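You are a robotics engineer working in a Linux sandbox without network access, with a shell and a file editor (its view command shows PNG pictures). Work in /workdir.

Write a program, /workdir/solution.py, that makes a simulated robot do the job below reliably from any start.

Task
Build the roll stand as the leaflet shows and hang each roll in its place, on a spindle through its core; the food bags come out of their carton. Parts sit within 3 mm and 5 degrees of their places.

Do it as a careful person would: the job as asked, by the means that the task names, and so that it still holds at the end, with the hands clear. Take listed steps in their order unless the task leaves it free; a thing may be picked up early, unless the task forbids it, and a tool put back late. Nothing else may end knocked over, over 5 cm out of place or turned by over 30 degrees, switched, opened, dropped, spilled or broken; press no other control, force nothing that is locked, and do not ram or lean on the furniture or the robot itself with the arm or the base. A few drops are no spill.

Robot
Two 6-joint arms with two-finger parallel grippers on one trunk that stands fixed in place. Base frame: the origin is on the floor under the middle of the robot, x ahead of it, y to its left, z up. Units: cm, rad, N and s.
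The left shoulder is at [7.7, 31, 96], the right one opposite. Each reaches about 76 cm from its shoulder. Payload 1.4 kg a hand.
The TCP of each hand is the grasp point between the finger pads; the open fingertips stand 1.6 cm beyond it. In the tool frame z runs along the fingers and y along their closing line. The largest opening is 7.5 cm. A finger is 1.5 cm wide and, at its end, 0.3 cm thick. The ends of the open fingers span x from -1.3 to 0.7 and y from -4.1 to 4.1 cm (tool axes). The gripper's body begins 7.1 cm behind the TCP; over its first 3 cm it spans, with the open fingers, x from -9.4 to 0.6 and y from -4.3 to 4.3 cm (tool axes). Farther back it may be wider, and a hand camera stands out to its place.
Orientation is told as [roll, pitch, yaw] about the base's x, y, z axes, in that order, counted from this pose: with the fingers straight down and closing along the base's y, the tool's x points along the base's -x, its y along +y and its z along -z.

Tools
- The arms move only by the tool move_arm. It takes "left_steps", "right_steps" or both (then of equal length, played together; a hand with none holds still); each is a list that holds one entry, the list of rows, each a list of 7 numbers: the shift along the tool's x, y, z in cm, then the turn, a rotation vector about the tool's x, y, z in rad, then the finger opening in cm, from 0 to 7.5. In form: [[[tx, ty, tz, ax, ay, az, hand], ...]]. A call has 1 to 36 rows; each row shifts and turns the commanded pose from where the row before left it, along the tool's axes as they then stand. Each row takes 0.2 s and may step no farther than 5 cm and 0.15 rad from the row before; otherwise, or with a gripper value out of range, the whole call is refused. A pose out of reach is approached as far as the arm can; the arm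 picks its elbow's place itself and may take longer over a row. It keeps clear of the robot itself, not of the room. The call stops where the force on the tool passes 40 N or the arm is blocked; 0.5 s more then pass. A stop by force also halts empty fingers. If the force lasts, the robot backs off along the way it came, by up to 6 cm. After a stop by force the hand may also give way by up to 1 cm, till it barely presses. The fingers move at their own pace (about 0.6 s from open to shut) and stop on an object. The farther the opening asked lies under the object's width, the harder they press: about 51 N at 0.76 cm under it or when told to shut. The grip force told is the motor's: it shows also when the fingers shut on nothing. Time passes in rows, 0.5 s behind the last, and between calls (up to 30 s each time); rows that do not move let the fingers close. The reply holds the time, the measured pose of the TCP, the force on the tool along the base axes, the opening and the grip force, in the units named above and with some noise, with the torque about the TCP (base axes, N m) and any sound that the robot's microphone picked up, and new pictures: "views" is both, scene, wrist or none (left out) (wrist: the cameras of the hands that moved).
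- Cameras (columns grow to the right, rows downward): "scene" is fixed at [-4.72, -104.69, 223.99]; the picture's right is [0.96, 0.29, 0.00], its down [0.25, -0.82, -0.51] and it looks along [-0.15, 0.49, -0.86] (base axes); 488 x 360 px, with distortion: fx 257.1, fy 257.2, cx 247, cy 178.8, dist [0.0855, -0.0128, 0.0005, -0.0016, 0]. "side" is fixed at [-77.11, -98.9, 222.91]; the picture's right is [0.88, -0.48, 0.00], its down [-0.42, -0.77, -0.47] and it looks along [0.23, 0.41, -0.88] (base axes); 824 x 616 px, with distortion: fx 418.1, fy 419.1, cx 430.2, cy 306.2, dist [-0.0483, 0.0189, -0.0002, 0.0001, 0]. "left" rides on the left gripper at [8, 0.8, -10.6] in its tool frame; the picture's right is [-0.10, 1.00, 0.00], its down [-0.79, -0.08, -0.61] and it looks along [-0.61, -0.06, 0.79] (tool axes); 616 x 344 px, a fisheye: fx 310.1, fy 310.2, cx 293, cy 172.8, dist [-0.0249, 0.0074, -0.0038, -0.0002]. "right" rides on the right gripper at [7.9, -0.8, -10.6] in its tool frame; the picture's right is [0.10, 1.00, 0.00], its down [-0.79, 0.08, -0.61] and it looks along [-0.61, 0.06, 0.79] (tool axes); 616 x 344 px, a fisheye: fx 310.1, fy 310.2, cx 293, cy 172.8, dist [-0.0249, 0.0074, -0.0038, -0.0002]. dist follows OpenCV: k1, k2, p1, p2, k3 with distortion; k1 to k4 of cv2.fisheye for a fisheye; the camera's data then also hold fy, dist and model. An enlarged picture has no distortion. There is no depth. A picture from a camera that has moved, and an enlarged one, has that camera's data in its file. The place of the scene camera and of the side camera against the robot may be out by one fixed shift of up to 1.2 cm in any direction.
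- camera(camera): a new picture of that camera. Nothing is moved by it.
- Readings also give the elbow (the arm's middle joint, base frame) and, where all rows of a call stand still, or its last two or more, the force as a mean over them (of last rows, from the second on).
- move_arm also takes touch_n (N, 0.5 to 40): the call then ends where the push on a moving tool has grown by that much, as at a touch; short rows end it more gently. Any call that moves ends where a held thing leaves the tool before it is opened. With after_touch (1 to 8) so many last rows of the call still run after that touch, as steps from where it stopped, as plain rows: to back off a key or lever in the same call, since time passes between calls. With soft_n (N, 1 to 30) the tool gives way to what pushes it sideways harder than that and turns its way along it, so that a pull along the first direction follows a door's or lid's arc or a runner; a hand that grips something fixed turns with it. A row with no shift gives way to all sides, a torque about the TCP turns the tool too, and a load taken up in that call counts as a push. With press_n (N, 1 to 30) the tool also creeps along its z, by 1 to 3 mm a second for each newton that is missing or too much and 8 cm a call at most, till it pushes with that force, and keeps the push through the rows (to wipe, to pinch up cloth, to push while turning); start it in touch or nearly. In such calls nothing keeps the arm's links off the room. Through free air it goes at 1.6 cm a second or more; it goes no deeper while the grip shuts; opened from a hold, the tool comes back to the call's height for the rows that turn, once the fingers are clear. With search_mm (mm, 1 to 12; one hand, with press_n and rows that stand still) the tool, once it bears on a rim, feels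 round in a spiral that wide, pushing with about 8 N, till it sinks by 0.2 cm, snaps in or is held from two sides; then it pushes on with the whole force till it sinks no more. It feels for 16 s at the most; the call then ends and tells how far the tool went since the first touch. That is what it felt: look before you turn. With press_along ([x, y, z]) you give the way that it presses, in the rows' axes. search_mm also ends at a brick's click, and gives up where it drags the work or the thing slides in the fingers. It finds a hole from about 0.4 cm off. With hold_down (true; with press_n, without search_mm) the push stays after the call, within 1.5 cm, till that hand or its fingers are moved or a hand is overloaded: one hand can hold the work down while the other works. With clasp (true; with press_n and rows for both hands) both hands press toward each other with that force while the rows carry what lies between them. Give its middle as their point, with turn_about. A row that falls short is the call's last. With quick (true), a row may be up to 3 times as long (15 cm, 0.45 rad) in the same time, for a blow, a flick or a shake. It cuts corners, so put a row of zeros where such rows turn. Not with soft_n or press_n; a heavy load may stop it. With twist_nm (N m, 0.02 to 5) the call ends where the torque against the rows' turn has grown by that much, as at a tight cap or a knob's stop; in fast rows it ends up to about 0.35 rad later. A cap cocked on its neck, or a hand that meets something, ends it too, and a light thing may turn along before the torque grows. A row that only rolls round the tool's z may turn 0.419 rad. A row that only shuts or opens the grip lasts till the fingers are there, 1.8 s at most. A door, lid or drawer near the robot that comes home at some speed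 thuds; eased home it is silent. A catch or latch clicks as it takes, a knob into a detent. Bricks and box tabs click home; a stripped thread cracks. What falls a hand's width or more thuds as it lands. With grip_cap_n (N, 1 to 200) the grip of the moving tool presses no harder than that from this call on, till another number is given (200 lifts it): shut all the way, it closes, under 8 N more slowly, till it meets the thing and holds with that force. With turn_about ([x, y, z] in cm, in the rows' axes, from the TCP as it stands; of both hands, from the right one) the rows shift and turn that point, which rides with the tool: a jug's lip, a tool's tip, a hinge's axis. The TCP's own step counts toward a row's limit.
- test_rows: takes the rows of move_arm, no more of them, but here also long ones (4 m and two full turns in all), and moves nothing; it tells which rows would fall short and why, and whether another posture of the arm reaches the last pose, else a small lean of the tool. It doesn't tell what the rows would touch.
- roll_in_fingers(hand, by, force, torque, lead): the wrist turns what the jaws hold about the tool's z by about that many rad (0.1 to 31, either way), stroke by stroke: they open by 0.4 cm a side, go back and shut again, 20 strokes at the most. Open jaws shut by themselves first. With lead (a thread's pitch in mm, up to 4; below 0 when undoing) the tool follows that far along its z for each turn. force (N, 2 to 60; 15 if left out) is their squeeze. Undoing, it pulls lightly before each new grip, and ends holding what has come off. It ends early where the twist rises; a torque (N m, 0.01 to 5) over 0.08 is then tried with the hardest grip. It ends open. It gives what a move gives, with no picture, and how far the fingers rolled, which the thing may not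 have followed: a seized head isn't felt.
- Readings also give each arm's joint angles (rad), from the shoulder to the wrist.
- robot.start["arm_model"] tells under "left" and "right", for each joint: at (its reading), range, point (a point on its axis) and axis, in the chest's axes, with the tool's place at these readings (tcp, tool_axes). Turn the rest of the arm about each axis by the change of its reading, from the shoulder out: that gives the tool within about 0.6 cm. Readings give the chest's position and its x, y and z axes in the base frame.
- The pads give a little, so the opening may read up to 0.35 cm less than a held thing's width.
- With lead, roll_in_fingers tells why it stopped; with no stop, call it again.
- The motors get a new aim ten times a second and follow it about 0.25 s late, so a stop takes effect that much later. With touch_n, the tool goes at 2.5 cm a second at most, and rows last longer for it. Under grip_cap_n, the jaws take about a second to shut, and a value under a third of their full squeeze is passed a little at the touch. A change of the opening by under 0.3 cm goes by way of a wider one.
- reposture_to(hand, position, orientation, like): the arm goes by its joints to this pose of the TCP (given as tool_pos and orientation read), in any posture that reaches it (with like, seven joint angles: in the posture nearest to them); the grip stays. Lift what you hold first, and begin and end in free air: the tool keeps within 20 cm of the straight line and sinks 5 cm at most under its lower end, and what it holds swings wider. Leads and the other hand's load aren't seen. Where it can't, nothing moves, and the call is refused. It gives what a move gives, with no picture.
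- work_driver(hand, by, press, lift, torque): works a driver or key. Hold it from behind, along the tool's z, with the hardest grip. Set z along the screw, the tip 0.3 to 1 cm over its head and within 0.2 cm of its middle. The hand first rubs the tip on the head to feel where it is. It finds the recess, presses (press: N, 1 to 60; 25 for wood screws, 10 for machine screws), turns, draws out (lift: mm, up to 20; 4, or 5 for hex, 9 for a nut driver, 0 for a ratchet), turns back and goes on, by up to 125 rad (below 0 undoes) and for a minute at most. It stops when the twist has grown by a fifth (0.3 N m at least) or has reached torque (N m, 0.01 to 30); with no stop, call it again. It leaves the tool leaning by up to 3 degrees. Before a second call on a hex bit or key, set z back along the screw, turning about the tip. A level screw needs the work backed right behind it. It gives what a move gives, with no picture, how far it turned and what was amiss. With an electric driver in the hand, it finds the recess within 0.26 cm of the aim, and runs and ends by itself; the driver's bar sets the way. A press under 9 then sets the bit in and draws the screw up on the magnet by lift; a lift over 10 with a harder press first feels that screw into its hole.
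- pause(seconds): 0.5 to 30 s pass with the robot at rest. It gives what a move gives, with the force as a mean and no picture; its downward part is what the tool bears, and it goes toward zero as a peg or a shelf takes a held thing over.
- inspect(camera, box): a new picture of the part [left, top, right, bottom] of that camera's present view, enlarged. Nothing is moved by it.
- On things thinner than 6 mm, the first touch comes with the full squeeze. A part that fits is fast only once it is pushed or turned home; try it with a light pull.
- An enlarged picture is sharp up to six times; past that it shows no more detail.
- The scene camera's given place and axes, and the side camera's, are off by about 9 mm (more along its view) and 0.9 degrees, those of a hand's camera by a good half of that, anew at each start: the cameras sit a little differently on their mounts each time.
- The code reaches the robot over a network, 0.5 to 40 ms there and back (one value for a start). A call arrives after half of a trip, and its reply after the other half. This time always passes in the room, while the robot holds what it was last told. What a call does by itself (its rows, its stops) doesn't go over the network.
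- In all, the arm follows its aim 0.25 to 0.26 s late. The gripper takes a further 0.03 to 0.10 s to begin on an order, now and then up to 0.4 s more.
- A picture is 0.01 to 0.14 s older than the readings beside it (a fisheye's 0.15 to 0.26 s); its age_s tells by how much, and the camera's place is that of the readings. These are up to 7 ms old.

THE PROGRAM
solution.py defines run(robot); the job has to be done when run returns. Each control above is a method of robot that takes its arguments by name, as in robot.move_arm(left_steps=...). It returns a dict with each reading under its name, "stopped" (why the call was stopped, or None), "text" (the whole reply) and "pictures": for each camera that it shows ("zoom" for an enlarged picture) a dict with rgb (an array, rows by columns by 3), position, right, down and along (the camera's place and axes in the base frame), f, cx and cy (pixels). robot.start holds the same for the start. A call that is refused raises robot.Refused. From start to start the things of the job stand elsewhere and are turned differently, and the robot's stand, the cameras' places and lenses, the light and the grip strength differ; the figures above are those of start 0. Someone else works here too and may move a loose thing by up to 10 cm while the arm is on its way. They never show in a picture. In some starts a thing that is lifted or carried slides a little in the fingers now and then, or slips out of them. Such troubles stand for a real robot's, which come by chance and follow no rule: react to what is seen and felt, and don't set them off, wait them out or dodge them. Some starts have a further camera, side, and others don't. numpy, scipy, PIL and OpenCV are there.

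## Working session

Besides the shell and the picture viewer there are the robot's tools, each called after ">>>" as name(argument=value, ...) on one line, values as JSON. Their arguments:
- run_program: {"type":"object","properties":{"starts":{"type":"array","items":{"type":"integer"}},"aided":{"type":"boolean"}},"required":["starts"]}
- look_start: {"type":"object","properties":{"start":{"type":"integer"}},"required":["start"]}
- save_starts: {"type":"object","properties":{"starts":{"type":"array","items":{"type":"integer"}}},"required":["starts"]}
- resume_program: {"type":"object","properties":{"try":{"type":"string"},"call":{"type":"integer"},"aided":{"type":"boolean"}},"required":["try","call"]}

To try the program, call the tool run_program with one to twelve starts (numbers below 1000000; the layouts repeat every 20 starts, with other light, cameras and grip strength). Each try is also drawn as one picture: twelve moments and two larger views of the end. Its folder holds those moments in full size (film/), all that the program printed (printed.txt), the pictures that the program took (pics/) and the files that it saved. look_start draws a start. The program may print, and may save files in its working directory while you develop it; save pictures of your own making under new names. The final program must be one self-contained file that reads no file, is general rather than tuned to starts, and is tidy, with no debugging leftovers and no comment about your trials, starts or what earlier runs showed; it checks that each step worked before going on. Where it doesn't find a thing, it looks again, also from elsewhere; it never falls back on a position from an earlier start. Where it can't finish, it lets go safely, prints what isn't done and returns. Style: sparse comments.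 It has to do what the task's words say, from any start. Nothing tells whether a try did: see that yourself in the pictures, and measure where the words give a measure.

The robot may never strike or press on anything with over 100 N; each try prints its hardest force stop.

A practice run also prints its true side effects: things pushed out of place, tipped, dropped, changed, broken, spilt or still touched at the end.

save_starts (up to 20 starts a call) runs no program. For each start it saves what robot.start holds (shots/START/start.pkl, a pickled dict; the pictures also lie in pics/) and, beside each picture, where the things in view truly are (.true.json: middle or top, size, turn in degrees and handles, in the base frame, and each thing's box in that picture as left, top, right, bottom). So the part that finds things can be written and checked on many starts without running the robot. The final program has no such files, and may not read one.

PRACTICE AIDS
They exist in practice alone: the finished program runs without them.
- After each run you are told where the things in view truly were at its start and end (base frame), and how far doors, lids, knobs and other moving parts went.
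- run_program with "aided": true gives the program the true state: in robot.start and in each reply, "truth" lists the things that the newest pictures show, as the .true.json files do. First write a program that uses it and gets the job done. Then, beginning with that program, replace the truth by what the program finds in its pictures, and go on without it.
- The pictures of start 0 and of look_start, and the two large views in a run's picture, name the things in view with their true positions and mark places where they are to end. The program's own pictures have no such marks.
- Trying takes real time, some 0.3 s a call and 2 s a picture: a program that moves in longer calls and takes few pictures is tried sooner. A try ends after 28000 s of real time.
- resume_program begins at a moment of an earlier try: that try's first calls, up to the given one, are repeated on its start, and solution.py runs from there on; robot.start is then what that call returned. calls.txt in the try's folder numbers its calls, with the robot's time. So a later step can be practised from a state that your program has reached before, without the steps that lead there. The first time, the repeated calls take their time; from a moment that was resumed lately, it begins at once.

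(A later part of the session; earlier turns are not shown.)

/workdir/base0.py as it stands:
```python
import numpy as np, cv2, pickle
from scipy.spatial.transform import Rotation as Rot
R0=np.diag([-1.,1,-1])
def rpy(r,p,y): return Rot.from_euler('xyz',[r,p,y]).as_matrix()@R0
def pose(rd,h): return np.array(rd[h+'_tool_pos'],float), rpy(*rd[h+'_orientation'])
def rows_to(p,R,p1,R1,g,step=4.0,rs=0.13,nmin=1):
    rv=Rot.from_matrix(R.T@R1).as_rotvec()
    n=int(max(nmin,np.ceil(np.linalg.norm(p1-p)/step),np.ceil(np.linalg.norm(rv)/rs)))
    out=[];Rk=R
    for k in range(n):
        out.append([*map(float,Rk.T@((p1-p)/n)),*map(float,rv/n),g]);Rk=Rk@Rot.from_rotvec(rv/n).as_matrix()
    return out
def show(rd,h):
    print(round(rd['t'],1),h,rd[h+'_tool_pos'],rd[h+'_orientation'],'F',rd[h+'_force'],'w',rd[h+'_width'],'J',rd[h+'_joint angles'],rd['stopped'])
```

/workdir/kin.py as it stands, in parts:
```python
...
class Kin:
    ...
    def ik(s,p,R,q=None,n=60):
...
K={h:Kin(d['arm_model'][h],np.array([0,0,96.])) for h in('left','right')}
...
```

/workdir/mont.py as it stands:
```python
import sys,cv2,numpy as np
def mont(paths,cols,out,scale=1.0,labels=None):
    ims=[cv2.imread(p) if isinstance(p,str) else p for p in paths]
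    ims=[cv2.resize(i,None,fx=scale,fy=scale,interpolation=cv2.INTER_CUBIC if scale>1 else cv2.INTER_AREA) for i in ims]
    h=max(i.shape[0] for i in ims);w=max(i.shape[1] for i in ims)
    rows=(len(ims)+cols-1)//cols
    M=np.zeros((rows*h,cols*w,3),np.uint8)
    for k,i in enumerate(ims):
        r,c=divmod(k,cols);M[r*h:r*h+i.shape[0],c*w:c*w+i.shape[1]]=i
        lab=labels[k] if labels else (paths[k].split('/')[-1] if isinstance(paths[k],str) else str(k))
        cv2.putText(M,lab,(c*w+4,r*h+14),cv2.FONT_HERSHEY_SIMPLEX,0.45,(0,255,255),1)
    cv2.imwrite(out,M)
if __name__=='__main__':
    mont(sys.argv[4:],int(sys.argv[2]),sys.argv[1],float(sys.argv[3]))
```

```bash
cd /workdir
cat > lay.py <<'E'
import json,numpy as np
def things(s):
    seen={}
    for c in ['side','scene','left','right']:
        for t in json.load(open(f'/workdir/shots/{s}/pics/000_{c}.true.json'))['things']: seen[(t['name'],tuple(t['centre']))]=t
    return list(seen.values())
def layout(s):
    T=things(s)
    pan=sorted([t['centre'] for t in T if 'panel' in t['name']],key=lambda c:-c[1])
    br=[t['centre'] for t in T if 'brown' in t['name']][0]
    d=np.array(pan[0])-br;yaw=np.arctan2(-d[0],d[1])
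    c,sn=np.cos(yaw),np.sin(yaw)
    org=np.array(pan[0][:2])-42.5*np.array([-sn,c])
    b=[t for t in T if 'stand base' in t['name']][0]
    byaw=np.radians((b['yaw']+90+90)%180-90)
    if np.hypot(*(np.array(b['centre'][:2])-org))<0.5: byaw=yaw
    return dict(org=org,yaw=yaw,base=np.array(b['centre'][:2]),byaw=byaw,T=T)
E
cat > reach.py <<'E'
from kin import *
from lay import layout
def Rz(a): return Rot.from_euler('z',a).as_matrix()
def ok(h,p,R,m=0.04):
    k=K[h]
    for q0 in ([0,.3,1.6,1.0,1.57,0],):
        q,e=k.ik(np.array(p,float),R,q0,40)
        if e<1e-3 and (q>k.rng[:,0]+m).all() and (q<k.rng[:,1]-m).all() and q[2]>0.35: return True
    return False
for s in range(20):
    L=layout(s);B=np.r_[L['base'],0];a=L['byaw']
    out=f"{s:2d} base {L['base']} "
    for side in (1,-1):
        r={}
        for h in('left','right'):
            r[h[0]]=[th for th in (0,.2,.4,.6,.8,1.0,1.2) if all(ok(h,B+Rz(a)@[0,side*11.2,z],Rz(a)@rpy(0,-th,0)) for z in (82.5,86))][:1]
        out+=f" pan{side} {r}"
    for dx in (0,-5,-10):
      best={}
      for h,sg in(('left',1),('right',-1)):
        c=[]
        for off in (0,3,6,8):
          for th in (0,.3,.6,.9):
            for ya in (1,-1):
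                R=Rz(a)@Rot.from_euler('x',-sg*th).as_matrix()@rpy(0,0,ya*np.pi/2)
                if not c and all(ok(h,B+[dx,0,0]+Rz(a)@[12.2,sg*off,z],R) for z in (86.5,89.5)): c.append((off,th,ya))
        best[h[0]]=c[:1]
      out+=f" | far{dx} {best}"
      if best['l']:break
    print(out.replace("'",""))
E
time python3 reach.py
```

```text
 0 base [55.5  0.2]  pan1 {l: [0.4], r: [1.0]} pan-1 {l: [1.0], r: [0.4]} | far0 {l: [], r: []} | far-5 {l: [], r: []} | far-10 {l: [(3, 0.9, -1)], r: [(6, 0.9, 1)]}
 1 base [42.8  6.2]  pan1 {l: [0], r: [0.8]} pan-1 {l: [0.2], r: [0]} | far0 {l: [(0, 0.3, 1)], r: [(6, 0.6, -1)]}
 2 base [46.5 -8. ]  pan1 {l: [0.2], r: [0.4]} pan-1 {l: [1.2], r: [0]} | far0 {l: [], r: []} | far-5 {l: [(0, 0.9, -1)], r: [(0, 0.3, -1)]}
 3 base [51.7  2.3]  pan1 {l: [0.2], r: [0.8]} pan-1 {l: [0.8], r: [0.2]} | far0 {l: [], r: []} | far-5 {l: [(3, 0.9, -1)], r: []}
 4 base [43.3 -1.3]  pan1 {l: [0], r: [0.4]} pan-1 {l: [0.6], r: [0]} | far0 {l: [(0, 0.9, -1)], r: [(0, 0.6, -1)]}
 5 base [45.9  4.5]  pan1 {l: [0], r: [0.8]} pan-1 {l: [0.4], r: [0]} | far0 {l: [], r: [(6, 0.6, -1)]} | far-5 {l: [(0, 0.3, 1)], r: [(0, 0.9, 1)]}
 6 base [46.1  8.3]  pan1 {l: [0], r: [1.0]} pan-1 {l: [0.4], r: [0.2]} | far0 {l: [(3, 0.9, -1)], r: []}
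 7 base [ 51.8 -13.6]  pan1 {l: [0.6], r: [0.4]} pan-1 {l: [], r: [0]} | far0 {l: [], r: []} | far-5 {l: [], r: []} | far-10 {l: [(6, 0.9, -1)], r: [(0, 0, -1)]}
 8 base [47.7 -3.4]  pan1 {l: [0.2], r: [0.6]} pan-1 {l: [0.8], r: [0]} | far0 {l: [], r: []} | far-5 {l: [(0, 0.6, 1)], r: [(0, 0.3, -1)]}
 9 base [35.4 11.1]  pan1 {l: [0], r: [1.0]} pan-1 {l: [0], r: [0]} | far0 {l: [(0, 0, 1)], r: [(0, 0.9, 1)]}
10 base [ 41.2 -13.3]  pan1 {l: [0], r: [0]} pan-1 {l: [], r: [0]} | far0 {l: [(6, 0.9, -1)], r: [(0, 0, -1)]}
11 base [50.6 11.4]  pan1 {l: [0], r: []} pan-1 {l: [0.4], r: [0.4]} | far0 {l: [], r: []} | far-5 {l: [], r: []} | far-10 {l: [(0, 0, 1)], r: [(0, 0.9, 1)]}
12 base [46.3 11.6]  pan1 {l: [0], r: []} pan-1 {l: [0.2], r: [0.2]} | far0 {l: [], r: []} | far-5 {l: [(0, 0.3, 1)], r: [(3, 0.9, 1)]}
13 base [52.1  2.4]  pan1 {l: [0.2], r: [1.0]} pan-1 {l: [0.8], r: [0.2]} | far0 {l: [], r: []} | far-5 {l: [(8, 0.9, -1)], r: []}
14 base [43.6 -4.6]  pan1 {l: [0], r: [0.4]} pan-1 {l: [0.8], r: [0]} | far0 {l: [(3, 0.9, 1)], r: [(0, 0.6, -1)]}
15 base [46.9 -5.8]  pan1 {l: [1.0], r: []} pan-1 {l: [0], r: []} | far0 {l: [], r: [(0, 0, 1)]} | far-5 {l: [], r: [(0, 0, 1)]} | far-10 {l: [], r: [(0, 0, 1)]}
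16 base [45.  -2.5]  pan1 {l: [0], r: [0.4]} pan-1 {l: [0.8], r: [0]} | far0 {l: [(3, 0.9, 1)], r: [(0, 0.6, -1)]}
17 base [54.   0.2]  pan1 {l: [0.2], r: [1.0]} pan-1 {l: [0.8], r: [0.2]} | far0 {l: [], r: []} | far-5 {l: [], r: []} | far-10 {l: [(0, 0.6, 1)], r: [(0, 0.6, -1)]}
18 base [51.2  3. ]  pan1 {l: [0], r: [0.8]} pan-1 {l: [0.8], r: [0.2]} | far0 {l: [], r: []} | far-5 {l: [(0, 0.6, 1)], r: []}
19 base [34.  -4.8]  pan1 {l: [0], r: [0]} pan-1 {l: [0.4], r: [0]} | far0 {l: [(0, 0.6, -1)], r: [(0, 0.3, 1)]}
real	0m12.540s
user	0m12.644s
sys	0m0.059s
```

```bash
cd /workdir
mkdir -p src; cat > src/a_math.py <<'E'
"""Builds the roll stand and hangs the four rolls, guided by the two hand cameras.

Lengths are in cm. Poses are 4x4 matrices. A part's x runs along its length.
"""
import itertools

import cv2
import numpy as np
from scipy.ndimage import gaussian_filter1d
from scipy.spatial import ConvexHull
from scipy.spatial.transform import Rotation

X, Y, Z = np.eye(3)
FINGERS_DOWN = np.diag([-1.0, 1.0, -1.0, 1.0])


class Trouble(Exception):
    """A step that did not work out."""


def unit(v):
    return v / np.maximum(np.linalg.norm(v, axis=-1, keepdims=True), 1e-12)


def shift(x=0.0, y=0.0, z=0.0):
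    T = np.eye(4)
    T[:3, 3] = x, y, z
    return T


def turn(axis, angle):
    """Rotation about a unit axis; an array of angles gives a stack of poses."""
    angle = np.asarray(angle, float)[..., None, None]
    K = np.zeros((4, 4))
    K[:3, :3] = np.cross(np.eye(3), axis)
    return np.eye(4) + np.sin(angle) * K + (1 - np.cos(angle)) * (K @ K)


def inv(T):
    return np.linalg.inv(T)


def apply(T, points):
    return np.asarray(points, float) @ np.swapaxes(T[..., :3, :3], -1, -2) + (
        T[..., None, :3, 3] if T.ndim > 2 else T[:3, 3])


def nudge(T, d):
    """T shifted by d[:3] and turned by d[3:] about its own origin, in its own axes."""
    D = shift(*d[:3])
    D[:3, :3] = Rotation.from_rotvec(d[3:]).as_matrix()
    return T @ D


def offset(A, B):
    """The d for which nudge(A, d) is B."""
    D = inv(A) @ B
    return np.r_[D[:3, 3], Rotation.from_matrix(D[:3, :3]).as_rotvec()]


def blend(A, B, steps):
    d = offset(A, B)
    return np.array([nudge(A, d * k / steps) for k in range(1, steps + 1)])


def flat_pose(x, y, z, yaw):
    return shift(x, y, z) @ turn(Z, yaw)


def heading(T):
    return np.arctan2(T[1, 0], T[0, 0])


def wrap(angle):
    return (angle + np.pi) % (2 * np.pi) - np.pi


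class Chain:
    """Kinematics of one arm: a yaw joint, three pitch joints and a yaw-roll wrist."""

    JOINTS = [0, 1, 3, 4, 5, 6]
    LEVEL = np.array([0, 0, np.pi / 2, 0, np.pi / 2, 0])

    def __init__(self, model, chest):
        self.at = np.array(model["at"])[self.JOINTS]
        self.limits = np.array(model["range"])[self.JOINTS]
        self.points = np.array(model["point"])[self.JOINTS] + chest
        self.axes = unit(np.array(model["axis"])[self.JOINTS])
        self.tool = shift(*(np.array(model["tcp"]) + chest))
        self.tool[:3, :3] = Rotation.from_matrix(np.array(model["tool_axes"]).T).as_matrix()
        self.tool, self.points, self.axes = self.joints(self.LEVEL)
        self.at = self.LEVEL
        self.wrist = np.array([self.points[4, 0], self.points[4, 1], self.points[5, 2]])

    def links(self, q):
        """How far each link has moved from its place at the joint angles self.at."""
        q = np.asarray(q, float)
        T, out = np.eye(4), []
        for i in range(6):
            T = T @ shift(*self.points[i]) @ turn(self.axes[i], q[..., i] - self.at[i]) @ shift(*-self.points[i])
            out.append(T)
        return np.stack(out, axis=-3)

    def joints(self, q):
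        """The tool's pose, and a point on each joint's axis with its direction."""
        L = self.links(q)
        points = np.einsum("...jab,jb->...ja", L[..., :3, :3], self.points) + L[..., :3, 3]
        return L[..., 5, :, :] @ self.tool, points, np.einsum("...jab,jb->...ja", L[..., :3, :3], self.axes)

    def pose(self, q):
        return self.links(q)[..., 5, :, :] @ self.tool

    def solve(self, T):
        """Joint angles for tool poses, and the room (rad) left to the nearest limit."""
        M = T @ inv(self.tool)
        R = M[..., :3, :3]
        w = R @ self.wrist + M[..., :3, 3] - self.points[0]
        yaw = np.arctan2(w[..., 1], w[..., 0])
        R = turn(Z, -yaw)[..., :3, :3] @ R
        side = np.arcsin(np.clip(R[..., 1, 0], -1, 1))
        pitch = np.arctan2(-R[..., 2, 0], R[..., 0, 0])
        roll = np.arctan2(-R[..., 1, 2], R[..., 1, 1])
        plane = [p[0] - 1j * p[2] for p in (*(self.points[:4] - self.points[0]), self.wrist - self.points[0])]
        upper, fore, last = np.diff(plane[1:])
        span = np.hypot(w[..., 0], w[..., 1]) - 1j * w[..., 2] - plane[1] - last * np.exp(1j * pitch)
        bend = (abs(span) ** 2 - abs(upper) ** 2 - abs(fore) ** 2) / (2 * abs(upper) * abs(fore))
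        elbow = np.arccos(np.clip(bend, -1, 1)) - np.angle(fore / upper)
        shoulder = np.angle(span / (upper + fore * np.exp(1j * elbow)))
        signs = np.sign([self.axes[i, k] for i, k in enumerate((2, 1, 1, 1, 2, 0))])
        q = self.LEVEL + signs * np.stack([yaw, shoulder, elbow, wrap(pitch - shoulder - elbow), side, roll], -1)
        return q, np.where(abs(bend) < 1, self.room(q), -abs(bend))

    def room(self, q):
        straight = 0.6 * (q[..., 2] - 0.35)
        return np.minimum(np.minimum(q - self.limits[:, 0], self.limits[:, 1] - q).min(-1), straight)
E
cat > t_kin.py <<'E'
exec(open('src/a_math.py').read())
import pickle
d=pickle.load(open('shots/3/start.pkl','rb'))
for h in('left','right'):
    c=Chain(d['arm_model'][h],np.array([0,0,96.]))
    q=np.random.uniform([-1,-.5,.5,-1.2,.6,-2],[1,1,2.5,1.5,2.5,2],(1000,6))
    q2,room=c.solve(c.pose(q));e=np.abs(q2-q).max(1);print(h,np.percentile(e,[50,90,99]),(e>0.02).sum())
    print(c.points.round(2),c.axes.round(3),c.tool.round(3))
print(turn(Z,0.3).round(2))
E
python3 t_kin.py
```

```text
left [8.77465618e-05 2.03385773e-04 3.14198910e+00] 29
[[  6.    30.    91.91]
 [  8.    29.99  96.  ]
 [  7.99  30.   122.4 ]
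 [ 32.5   30.   128.4 ]
 [ 39.9   30.   132.35]
 [ 43.43  30.   128.41]] [[ 0.  0. -1.]
 [-0.  1.  0.]
 [-0.  1.  0.]
 [-0.  1. -0.]
 [-0. -0.  1.]
 [-1. -0. -0.]] [[  0.     -0.      1.     56.535]
 [  0.      1.      0.     30.002]
 [ -1.      0.      0.    124.004]
 [  0.      0.      0.      1.   ]]
right [2.91751935e-04 6.35519830e-04 3.14240038e+00] 33
[[  6.   -30.    91.91]
 [  8.   -29.99  96.  ]
 [  8.   -30.   122.4 ]
 [ 32.5  -29.99 128.4 ]
 [ 39.9  -29.99 132.35]
 [ 43.43 -29.99 128.4 ]] [[ 0.  0.  1.]
 [-0.  1. -0.]
 [-0.  1.  0.]
 [-0.  1. -0.]
 [ 0.  0. -1.]
 [ 1.  0.  0.]] [[  0.     -0.      1.     56.525]
 [  0.      1.      0.    -29.995]
 [ -1.      0.      0.    123.999]
 [  0.      0.      0.      1.   ]]
[[ 0.96 -0.3   0.    0.  ]
 [ 0.3   0.96  0.    0.  ]
 [ 0.    0.    1.    0.  ]
 [ 0.    0.    0.    1.  ]]
```

```bash
cd /workdir; cat src/a_math.py > solution.py; cat >> solution.py <<'E'
import pickle
def rpy(p,o):
    T=shift(*p);T[:3,:3]=Rotation.from_euler('xyz',o).as_matrix();return T@FINGERS_DOWN
def run(robot):
    s=robot.start;log=[]
    tr=s['truth'];tr=tr['things'] if isinstance(tr,dict) else tr
    B=np.array([t['centre'] for t in tr if 'stand base' in t['name']][0])
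    ch={h:Chain(s['arm_model'][h],np.array([0,0,96.])) for h in('left','right')}
    cmd={h:rpy(s[h+'_tool_pos'],s[h+'_orientation']) for h in ch};last=[s]
    rng=np.random.default_rng(1)
    def path(h,T):
        q0=ch[h].solve(cmd[h])[0];q1=ch[h].solve(T)[0]
        n=int(max(2,np.abs(q1-q0).sum()/0.16,np.linalg.norm((T-cmd[h])[:3,3])/3.5))
        return ch[h].pose(np.linspace(q0,q1,n+1)[1:])
    def go(h,T,g=7.5):
        P=path(h,T);rows=[[*map(float,offset(a,b)),g] for a,b in zip([cmd[h],*P[:-1]],P)]+[[0]*6+[g]]*2
        r=robot.move_arm(**{h+'_steps':[rows]});cmd[h]=P[-1]
        odd=[l for l in r['text'].split('\n') if not l.startswith(('left_','right_','chest','t:','truth')) and 'joints allow' not in l]
        if odd: print(odd[0][:200]);cmd[h]=rpy(r[h+'_tool_pos'],r[h+'_orientation'])
        r=robot.camera(camera=h) if 0 else r
        p=robot.camera(camera=h)
        log.append(dict(h=h,rd={k:v for k,v in r.items() if k not in('pictures','truth')},cmd=cmd[h],pic=p['pictures'][h],keys=list(p)))
    home={'left':rpy([27,min(42,B[1]+42),99],[0,0,0]),'right':rpy([27,-42,99],[0,0,0])}
    for h,sg in(('right',-1),('left',1)): go(h,home[h])
    for h,sg in(('right',-1),('left',1)):
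        for g in (4.5,1.2,0,7.5): go(h,home[h],g)
        k=0
        while k<16:
            T=rpy([rng.uniform(B[0]-22,B[0]+6),B[1]+sg*rng.uniform(-8,32),rng.uniform(90,102)],[rng.uniform(-.3,.3),rng.uniform(-.7,.1),rng.uniform(-1.2,1.2)])
            if ch[h].solve(T)[1]<0.1 or T[0,3]<26: continue
            c=apply(T,[8,0,-10.6]);d=T[:3,:3]@[-.45,0,.89];hit=c+d*(75-c[2])/d[2]
            if abs(hit[0]-B[0])>14 or abs(hit[1]-B[1])>28: continue
            P=path(h,T)
            if len(P)>33 or P[:,2,3].min()<(92 if h=='left' else 88) or apply(P,[[10,0,-11]])[:,0,1].max()>B[1]+52: continue
            go(h,T);k+=1
        go(h,home[h])
    pickle.dump(dict(log=log,model=s['arm_model']),open('cal.pkl','wb'));print(log[0]['keys'])
E
```

```text
(no output)
```

>>> run_program(starts=[3,4,12], aided=true)

```text
start 3: the program ran to its end; ended at 149 s after 88 calls; force stops 0; side effects: none; picture: runs/008_start3/film.png
truly, at the start (base frame, cm): roll stand base middle [51.7, 2.3, 76.1], turned -88.0 degrees; slotted side panel middle [49.9, 44.8, 80.9], turned 2.0 degrees; notched tie rail middle [50.2, 37.2, 77.1], turned 2.0 degrees; slotted side panel middle [50.1, 41.0, 80.9], turned 2.0 degrees; notched tie rail middle [50.4, 33.4, 77.1], turned 2.0 degrees; roll spindle middle [50.5, 30.1, 76.5], turned 2.0 degrees; white food bag roll middle [48.0, -38.6, 77.0], turned 2.0 degrees; roll spindle middle [50.7, 26.8, 76.5], turned 2.0 degrees; blue cling film roll middle [52.8, -23.7, 76.5], turned 2.0 degrees; roll spindle middle [50.8, 23.5, 76.5], turned 2.0 degrees; brown baking paper roll middle [52.5, -16.4, 76.9], turned 2.0 degrees; roll spindle middle [51.0, 20.2, 76.5], turned 2.0 degrees; silver foil roll middle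 [53.1, -31.0, 76.5], turned 2.0 degrees; opened carton middle [53.7, -38.3, 78.3], turned -88.0 degrees; green parts board middle [62.2, 2.8, 75.1], turned -88.0 degrees
truly, at the end (base frame, cm): roll stand base middle [51.7, 2.3, 76.1], turned -88.0 degrees; slotted side panel middle [49.9, 44.8, 80.9], turned 2.0 degrees; notched tie rail middle [50.2, 37.2, 77.1], turned 2.0 degrees; slotted side panel middle [50.1, 41.0, 80.9], turned 2.0 degrees; notched tie rail middle [50.4, 33.4, 77.1], turned 2.0 degrees; roll spindle middle [50.5, 30.1, 76.5], turned 2.0 degrees; white food bag roll middle [48.0, -38.6, 77.0], turned 2.0 degrees; roll spindle middle [50.7, 26.8, 76.5], turned 2.0 degrees; blue cling film roll middle [52.8, -23.7, 76.5], turned 2.0 degrees; roll spindle middle [50.8, 23.5, 76.5], turned 2.0 degrees; brown baking paper roll middle [52.5, -16.4, 76.9], turned 2.0 degrees; roll spindle middle [51.0, 20.2, 76.5], turned 2.0 degrees; silver foil roll middle [53.1, -31.0, 76.5], turned 2.0 degrees; opened carton middle [53.7, -38.3, 78.3], turned -88.0 degrees
['stopped', 'text', 'taken', 'truth', 'pictures']

start 4: the program ran to its end; ended at 147 s after 88 calls; force stops 0; side effects: none; picture: runs/008_start4/film.png
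truly, at the start (base frame, cm): roll stand base middle [43.3, -1.3, 76.1], turned -88.0 degrees; slotted side panel middle [41.5, 41.1, 80.9], turned 2.0 degrees; notched tie rail middle [41.9, 33.5, 77.1], turned 2.0 degrees; slotted side panel middle [41.7, 37.3, 80.9], turned 2.0 degrees; notched tie rail middle [42.0, 29.7, 77.1], turned 2.0 degrees; roll spindle middle [42.1, 26.4, 76.5], turned 2.0 degrees; white food bag roll middle [36.2, -50.4, 75.5], turned 171.0 degrees; roll spindle middle [42.3, 23.1, 76.5], turned 2.0 degrees; blue cling film roll middle [44.3, -27.4, 76.5], turned 2.0 degrees; roll spindle middle [42.4, 19.8, 76.5], turned 2.0 degrees; brown baking paper roll middle [44.0, -20.1, 76.9], turned 2.0 degrees; roll spindle middle [42.5, 16.5, 76.5], turned 2.0 degrees; silver foil roll middle [44.6, -34.7, 76.5], turned 2.0 degrees; opened carton middle [45.1, -42.0, 78.3], turned -88.0 degrees; green parts board middle [53.8, -0.9, 75.1], turned -88.0 degrees
truly, at the end (base frame, cm): roll stand base middle [43.3, -1.3, 76.1], turned -88.0 degrees; slotted side panel middle [41.5, 41.1, 80.9], turned 2.0 degrees; notched tie rail middle [41.9, 33.5, 77.1], turned 2.0 degrees; slotted side panel middle [41.7, 37.3, 80.9], turned 2.0 degrees; notched tie rail middle [42.0, 29.7, 77.1], turned 2.0 degrees; roll spindle middle [42.1, 26.4, 76.5], turned 2.0 degrees; white food bag roll middle [36.2, -50.4, 75.5], turned 171.0 degrees; roll spindle middle [42.3, 23.1, 76.5], turned 2.0 degrees; blue cling film roll middle [44.3, -27.4, 76.5], turned 2.0 degrees; roll spindle middle [42.4, 19.8, 76.5], turned 2.0 degrees; brown baking paper roll middle [44.0, -20.1, 76.9], turned 2.0 degrees; roll spindle middle [42.5, 16.5, 76.5],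 turned 2.0 degrees; silver foil roll middle [44.6, -34.7, 76.5], turned 2.0 degrees; opened carton middle [45.1, -42.0, 78.3], turned -88.0 degrees
['stopped', 'text', 'taken', 'truth', 'pictures']

start 12: the program ran to its end; ended at 160 s after 88 calls; force stops 0; side effects: none; picture: runs/008_start12/film.png
truly, at the start (base frame, cm): roll stand base middle [46.3, 11.6, 76.1], turned -92.0 degrees; slotted side panel middle [47.5, 54.1, 80.9], turned -2.0 degrees; notched tie rail middle [47.3, 46.5, 77.1], turned -2.0 degrees; slotted side panel middle [47.4, 50.3, 80.9], turned -2.0 degrees; notched tie rail middle [47.2, 42.7, 77.1], turned -2.0 degrees; roll spindle middle [47.1, 39.3, 76.5], turned -2.0 degrees; white food bag roll middle [39.7, -29.0, 77.0], turned -2.0 degrees; roll spindle middle [47.0, 36.0, 76.5], turned -2.0 degrees; blue cling film roll middle [45.6, -14.5, 76.5], turned -2.0 degrees; roll spindle middle [46.9, 32.7, 76.5], turned -2.0 degrees; brown baking paper roll middle [45.8, -7.2, 76.9], turned -2.0 degrees; roll spindle middle [46.8, 29.4, 76.5], turned -2.0 degrees; silver foil roll middle [52.7, -22.4, 76.5], turned 178.0 degrees; opened carton middle [45.4, -29.1, 78.3], turned -92.0 degrees; green parts board middle [56.8, 11.3, 75.1], turned -92.0 degrees
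truly, at the end (base frame, cm): roll stand base middle [46.3, 11.6, 76.1], turned -92.0 degrees; slotted side panel middle [47.5, 54.1, 80.9], turned -2.0 degrees; notched tie rail middle [47.3, 46.5, 77.1], turned -2.0 degrees; slotted side panel middle [47.4, 50.3, 80.9], turned -2.0 degrees; notched tie rail middle [47.2, 42.7, 77.1], turned -2.0 degrees; roll spindle middle [47.1, 39.3, 76.5], turned -2.0 degrees; white food bag roll middle [39.7, -29.0, 77.0], turned -2.0 degrees; roll spindle middle [47.0, 36.0, 76.5], turned -2.0 degrees; blue cling film roll middle [45.6, -14.5, 76.5], turned -2.0 degrees; roll spindle middle [46.9, 32.7, 76.5], turned -2.0 degrees; brown baking paper roll middle [45.8, -7.2, 76.9], turned -2.0 degrees; roll spindle middle [46.8, 29.4, 76.5], turned -2.0 degrees; silver foil roll middle [52.7, -22.4, 76.5], turned 178.0 degrees; opened carton middle [45.4, -29.1, 78.3], turned -92.0 degrees
['stopped', 'text', 'taken', 'truth', 'pictures']
```

```bash
cd /workdir; ls -la runs/008* runs/009* runs/010* | grep -v png | head -40
```

```text
runs/008_start12:
total 28676
drwxr-xr-x  4 agent agent     4096 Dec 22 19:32 .
drwxr-xr-x 11 agent agent     4096 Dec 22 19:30 ..
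-rw-r--r--  1 agent agent 28088023 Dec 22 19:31 cal.pkl
-rw-r--r--  1 agent agent     1598 Jan  1  1970 calls.txt
drwxr-xr-x  2 agent agent     4096 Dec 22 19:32 film
drwxr-xr-x  2 agent agent     4096 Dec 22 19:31 pics
-rw-r--r--  1 agent agent       50 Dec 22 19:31 printed.txt
-rw-r--r--  1 agent agent     7123 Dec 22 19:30 solution.py

runs/008_start3:
total 28656
drwxr-xr-x  4 agent agent     4096 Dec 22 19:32 .
drwxr-xr-x 11 agent agent     4096 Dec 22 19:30 ..
-rw-r--r--  1 agent agent 28088068 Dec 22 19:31 cal.pkl
-rw-r--r--  1 agent agent     1589 Jan  1  1970 calls.txt
drwxr-xr-x  2 agent agent     4096 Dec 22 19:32 film
drwxr-xr-x  2 agent agent     4096 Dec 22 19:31 pics
-rw-r--r--  1 agent agent       50 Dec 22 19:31 printed.txt
-rw-r--r--  1 agent agent     7123 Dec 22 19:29 solution.py

runs/008_start4:
total 28624
drwxr-xr-x  4 agent agent     4096 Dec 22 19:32 .
drwxr-xr-x 11 agent agent     4096 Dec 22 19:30 ..
-rw-r--r--  1 agent agent 28088026 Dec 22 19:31 cal.pkl
-rw-r--r--  1 agent agent     1589 Jan  1  1970 calls.txt
drwxr-xr-x  2 agent agent     4096 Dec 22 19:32 film
drwxr-xr-x  2 agent agent     4096 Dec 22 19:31 pics
-rw-r--r--  1 agent agent       50 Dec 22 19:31 printed.txt
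-rw-r--r--  1 agent agent     7123 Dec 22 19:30 solution.pyls: cannot access 'runs/009*': No such file or directory
ls: cannot access 'runs/010*': No such file or directory
```

```bash
cd /workdir; df -h . | tail -1
python3 -c "
import pickle,cv2,numpy as np
from mont import mont
L=pickle.load(open('runs/008_start4/cal.pkl','rb'))['log']
print([(i,l['h'],l['rd'][l['h']+'_width']) for i,l in enumerate(L[:7])])
def g(i):
    im=L[i]['pic']['rgb'][100:,50:500,::-1];return (255*(im/255.)**0.5).astype(np.uint8)
mont([g(i) for i in (5,2,3,4)],2,'v/a.png',2)"
```

```text
/dev/vda        252G  1.6G   80G   2% /
[(0, 'right', 7.52), (1, 'left', 7.48), (2, 'right', 4.51), (3, 'right', 1.2), (4, 'right', 0.02), (5, 'right', 7.52), (6, 'right', 7.52)]
```

View /workdir/v/a.png

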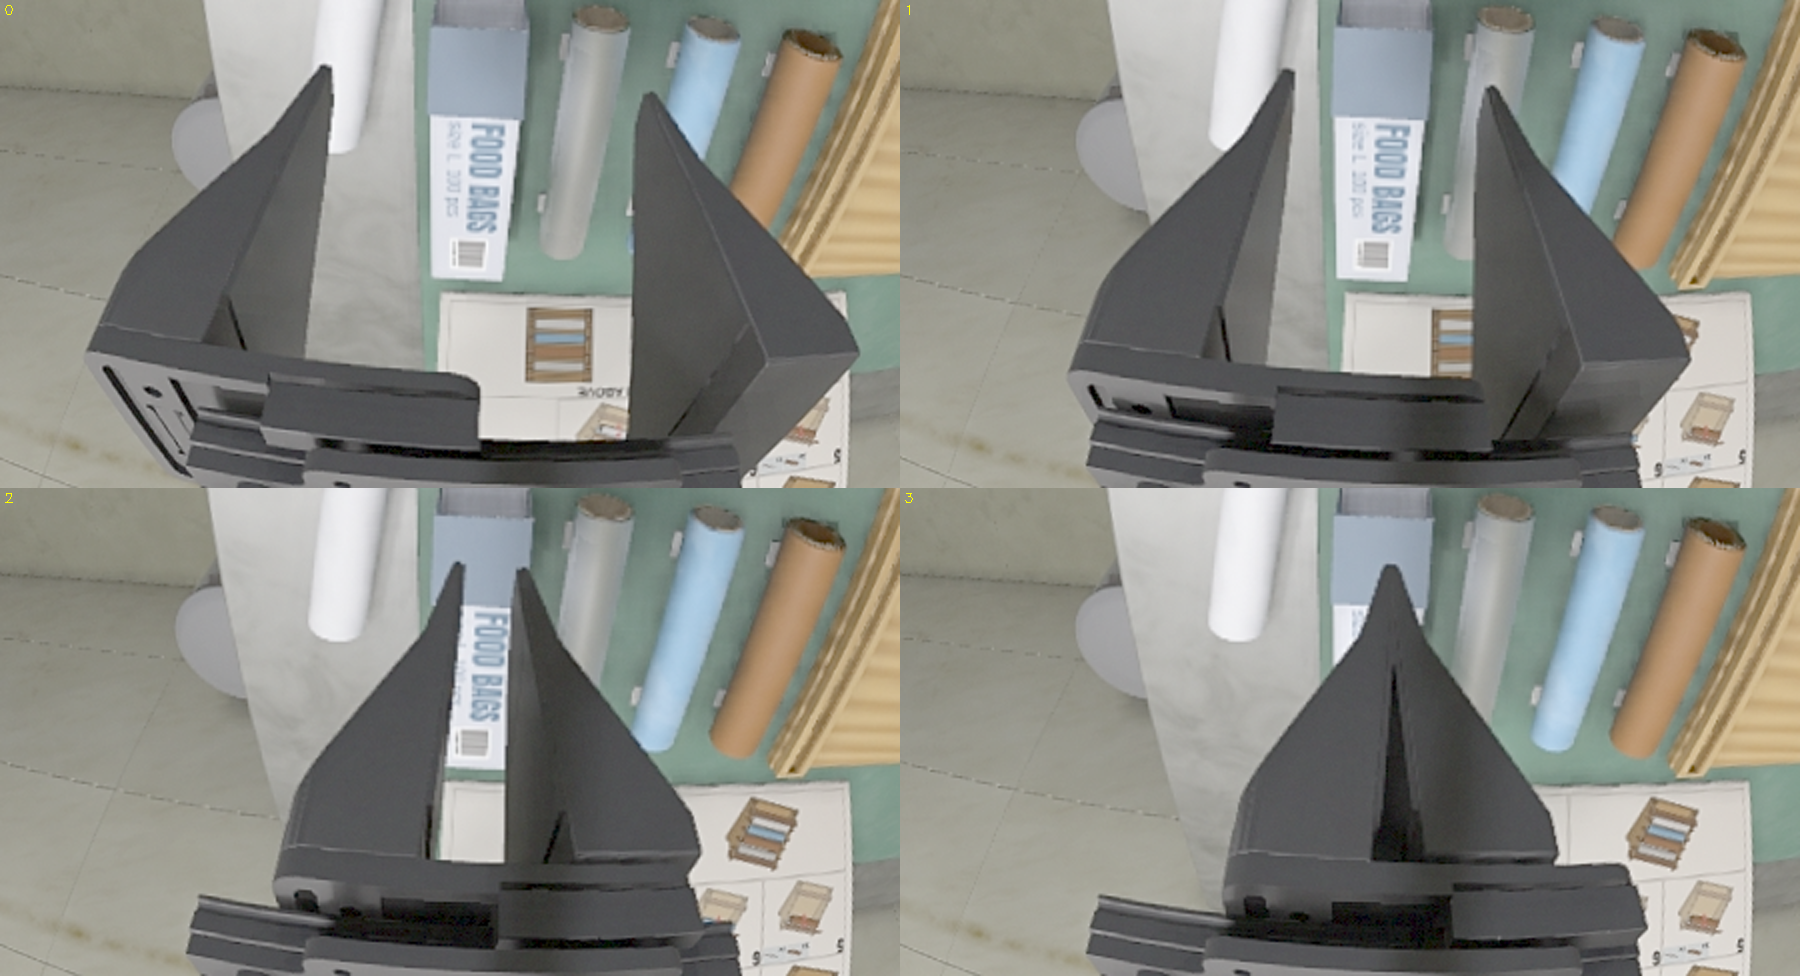

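```bash
cd /workdir; cat > t_fing.py <<'E'
exec(open('src/a_math.py').read())
import pickle
np.set_printoptions(precision=2,suppress=True)
L=pickle.load(open('runs/008_start4/cal.pkl','rb'))['log']
def rpy(p,o):
    T=shift(*p);T[:3,:3]=Rotation.from_euler('xyz',o).as_matrix();return T@FINGERS_DOWN
def camT(p):
    T=np.eye(4);T[:3,:3]=np.array([p['right'],p['down'],p['along']]).T;T[:3,3]=p['position'];return T
def ray(p,u,v):
    K=np.array([[p['f'],0,p['cx']],[0,p['fy'],p['cy']],[0,0,1]])
    return unit(np.r_[cv2.fisheye.undistortPoints(np.array([[[u,v]]],float),K,np.array(p['dist']))[0,0],1])
for i in (5,6,7,30,31):
    l=L[i];h=l['h'];print(h,(inv(rpy(l['rd'][h+'_tool_pos'],l['rd'][h+'_orientation']))@camT(l['pic'])).round(3)[:3].ravel())
l=L[5];M=inv(rpy(l['rd']['right_tool_pos'],l['rd']['right_orientation']))@camT(l['pic'])
W=[7.52,4.51,1.2,0.02]
for name,sg,pts in [('tipL',-1,[(326,66),(1288,70),(459,563),(1386,566)]),('knee',-1,[(272,132),(1250,130),(432,620),(1366,622)]),('sh',-1,[(130,260),(1108,272),(300,783),(1243,792)]),('base',-1,[(87,350),(1068,372),(274,880),(1224,895)]),
  ('tipR',1,[(652,93),(1493,87),(523,568),(1396,566)]),('baseR',1,[(860,351),(1690,358),(701,855),(1558,852)]),('innerR',1,[(766,364),(1582,362),(576,850)]),('shR',1,[(843,313),(1680,325),(692,812),(1548,812)]),('slider',-1,[(480,385),(1482,388),(690,868),(1628,868)])]:
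    A=np.zeros((3,3));b=np.zeros(3)
    for w,(x,y) in zip(W,pts):
        d=M[:3,:3]@ray(l['pic'],50+(x%900)/2-.25,100+(y%488)/2-.25);o=M[:3,3]-[0,sg*w/2,0]
        Pm=np.eye(3)-np.outer(d,d);A+=Pm;b+=Pm@o
    print(name,np.linalg.solve(A,b))
E
python3 t_fing.py; python3 -c "
import cv2
from mont import mont
a=cv2.imread('runs/006_start10/pics/064_zoom.png')[::-1,::-1];a=(255*(a/255.)**0.6).astype('uint8')
b=cv2.imread('shots/2/pics/000_side.png');c=cv2.imread('shots/16/pics/000_side.png');d=cv2.imread('runs/006_start10/film/'+sorted(__import__('os').listdir('runs/006_start10/film'))[-1])
mont([cv2.resize(a[60:280,180:400],None,fx=2.8,fy=2.8),b,c,d],2,'v/a.png',1)"; ls runs/006_start10/film
```

```text
right [  0.1   -0.79  -0.61   7.87   0.99   0.08   0.06  -0.8   -0.    -0.61
   0.79 -10.51]
right [  0.1   -0.79  -0.61   7.91   0.99   0.07   0.06  -0.84  -0.    -0.61
   0.79 -10.51]
right [  0.1   -0.79  -0.61   7.98   0.99   0.08   0.06  -0.85  -0.    -0.61
   0.79 -10.51]
left [ -0.1   -0.79  -0.61   7.85   0.99  -0.08  -0.06   0.88  -0.    -0.61
   0.79 -10.75]
left [ -0.1   -0.79  -0.61   7.82   0.99  -0.08  -0.06   0.87  -0.    -0.61
   0.79 -10.73]
tipL [ 0.42 -0.07  1.71]
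knee [ 0.8  -0.49 -1.18]
sh [ 0.29 -2.28 -4.7 ]
base [ 0.39 -2.28 -6.6 ]
tipR [0.51 0.15 1.58]
baseR [ 0.56  2.45 -5.89]
innerR [ 0.35  0.64 -5.75]
shR [ 0.55  2.45 -5.12]
slider [ 0.32  3.59 -6.09]
00_0s.png
01_5s.png
02_10s.png
03_10s.png
04_15s.png
05_20s.png
06_26s.png
07_31s.png
08_36s.png
09_36s.png
10_41s.png
11_45s.png
```

View /workdir/v/a.png

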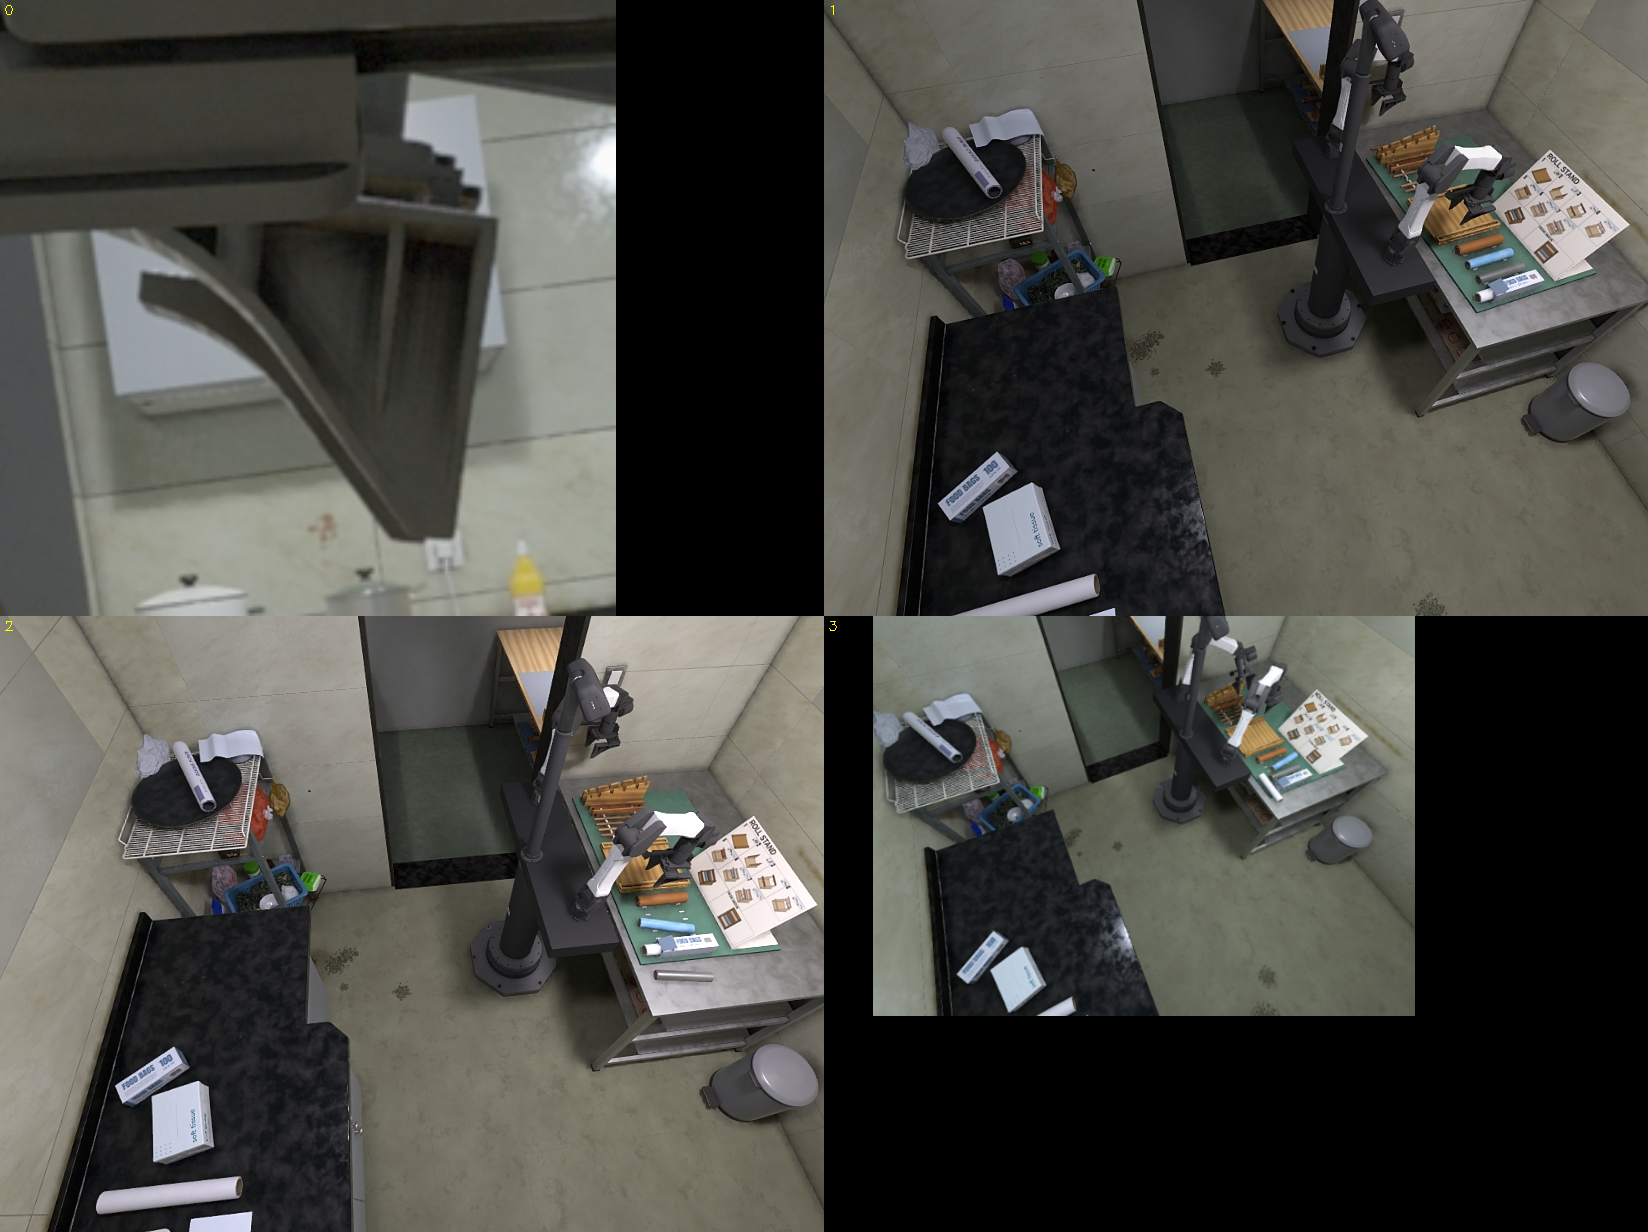

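```bash
cd /workdir; cat > t_col.py <<'E'
import cv2,numpy as np
from mont import mont
ims=[]
for s in range(20):
    H=np.zeros((200,200))
    im=cv2.GaussianBlur(cv2.imread(f'shots/{s}/pics/000_right.png').astype(np.float32),(0,0),0.8)[:290]+4
    ok=(im.max(2)>40)&(im.max(2)<250)
    a=np.log(im[...,2]/im[...,1])[ok];b=np.log(im[...,0]/im[...,1])[ok]
    H=np.histogram2d(b,a,200,[[-1.2,.6],[-.8,1.0]])[0]
    v=cv2.applyColorMap((np.clip(np.log1p(H)/5,0,1)*255).astype(np.uint8),cv2.COLORMAP_INFERNO)
    v=cv2.resize(v,(300,300))
    for t in np.arange(-1,1,.25):
        x=int((t+.8)/1.8*300);y=int((t+1.2)/1.8*300);c=(255,255,255) if t==0 else (70,70,70)
        cv2.line(v,(x,0),(x,300),c);cv2.line(v,(0,y),(300,y),c)
    ims.append(v)
mont(ims,5,'v/a.png',1)
E
python3 t_col.py
```

```text
(no output)
```

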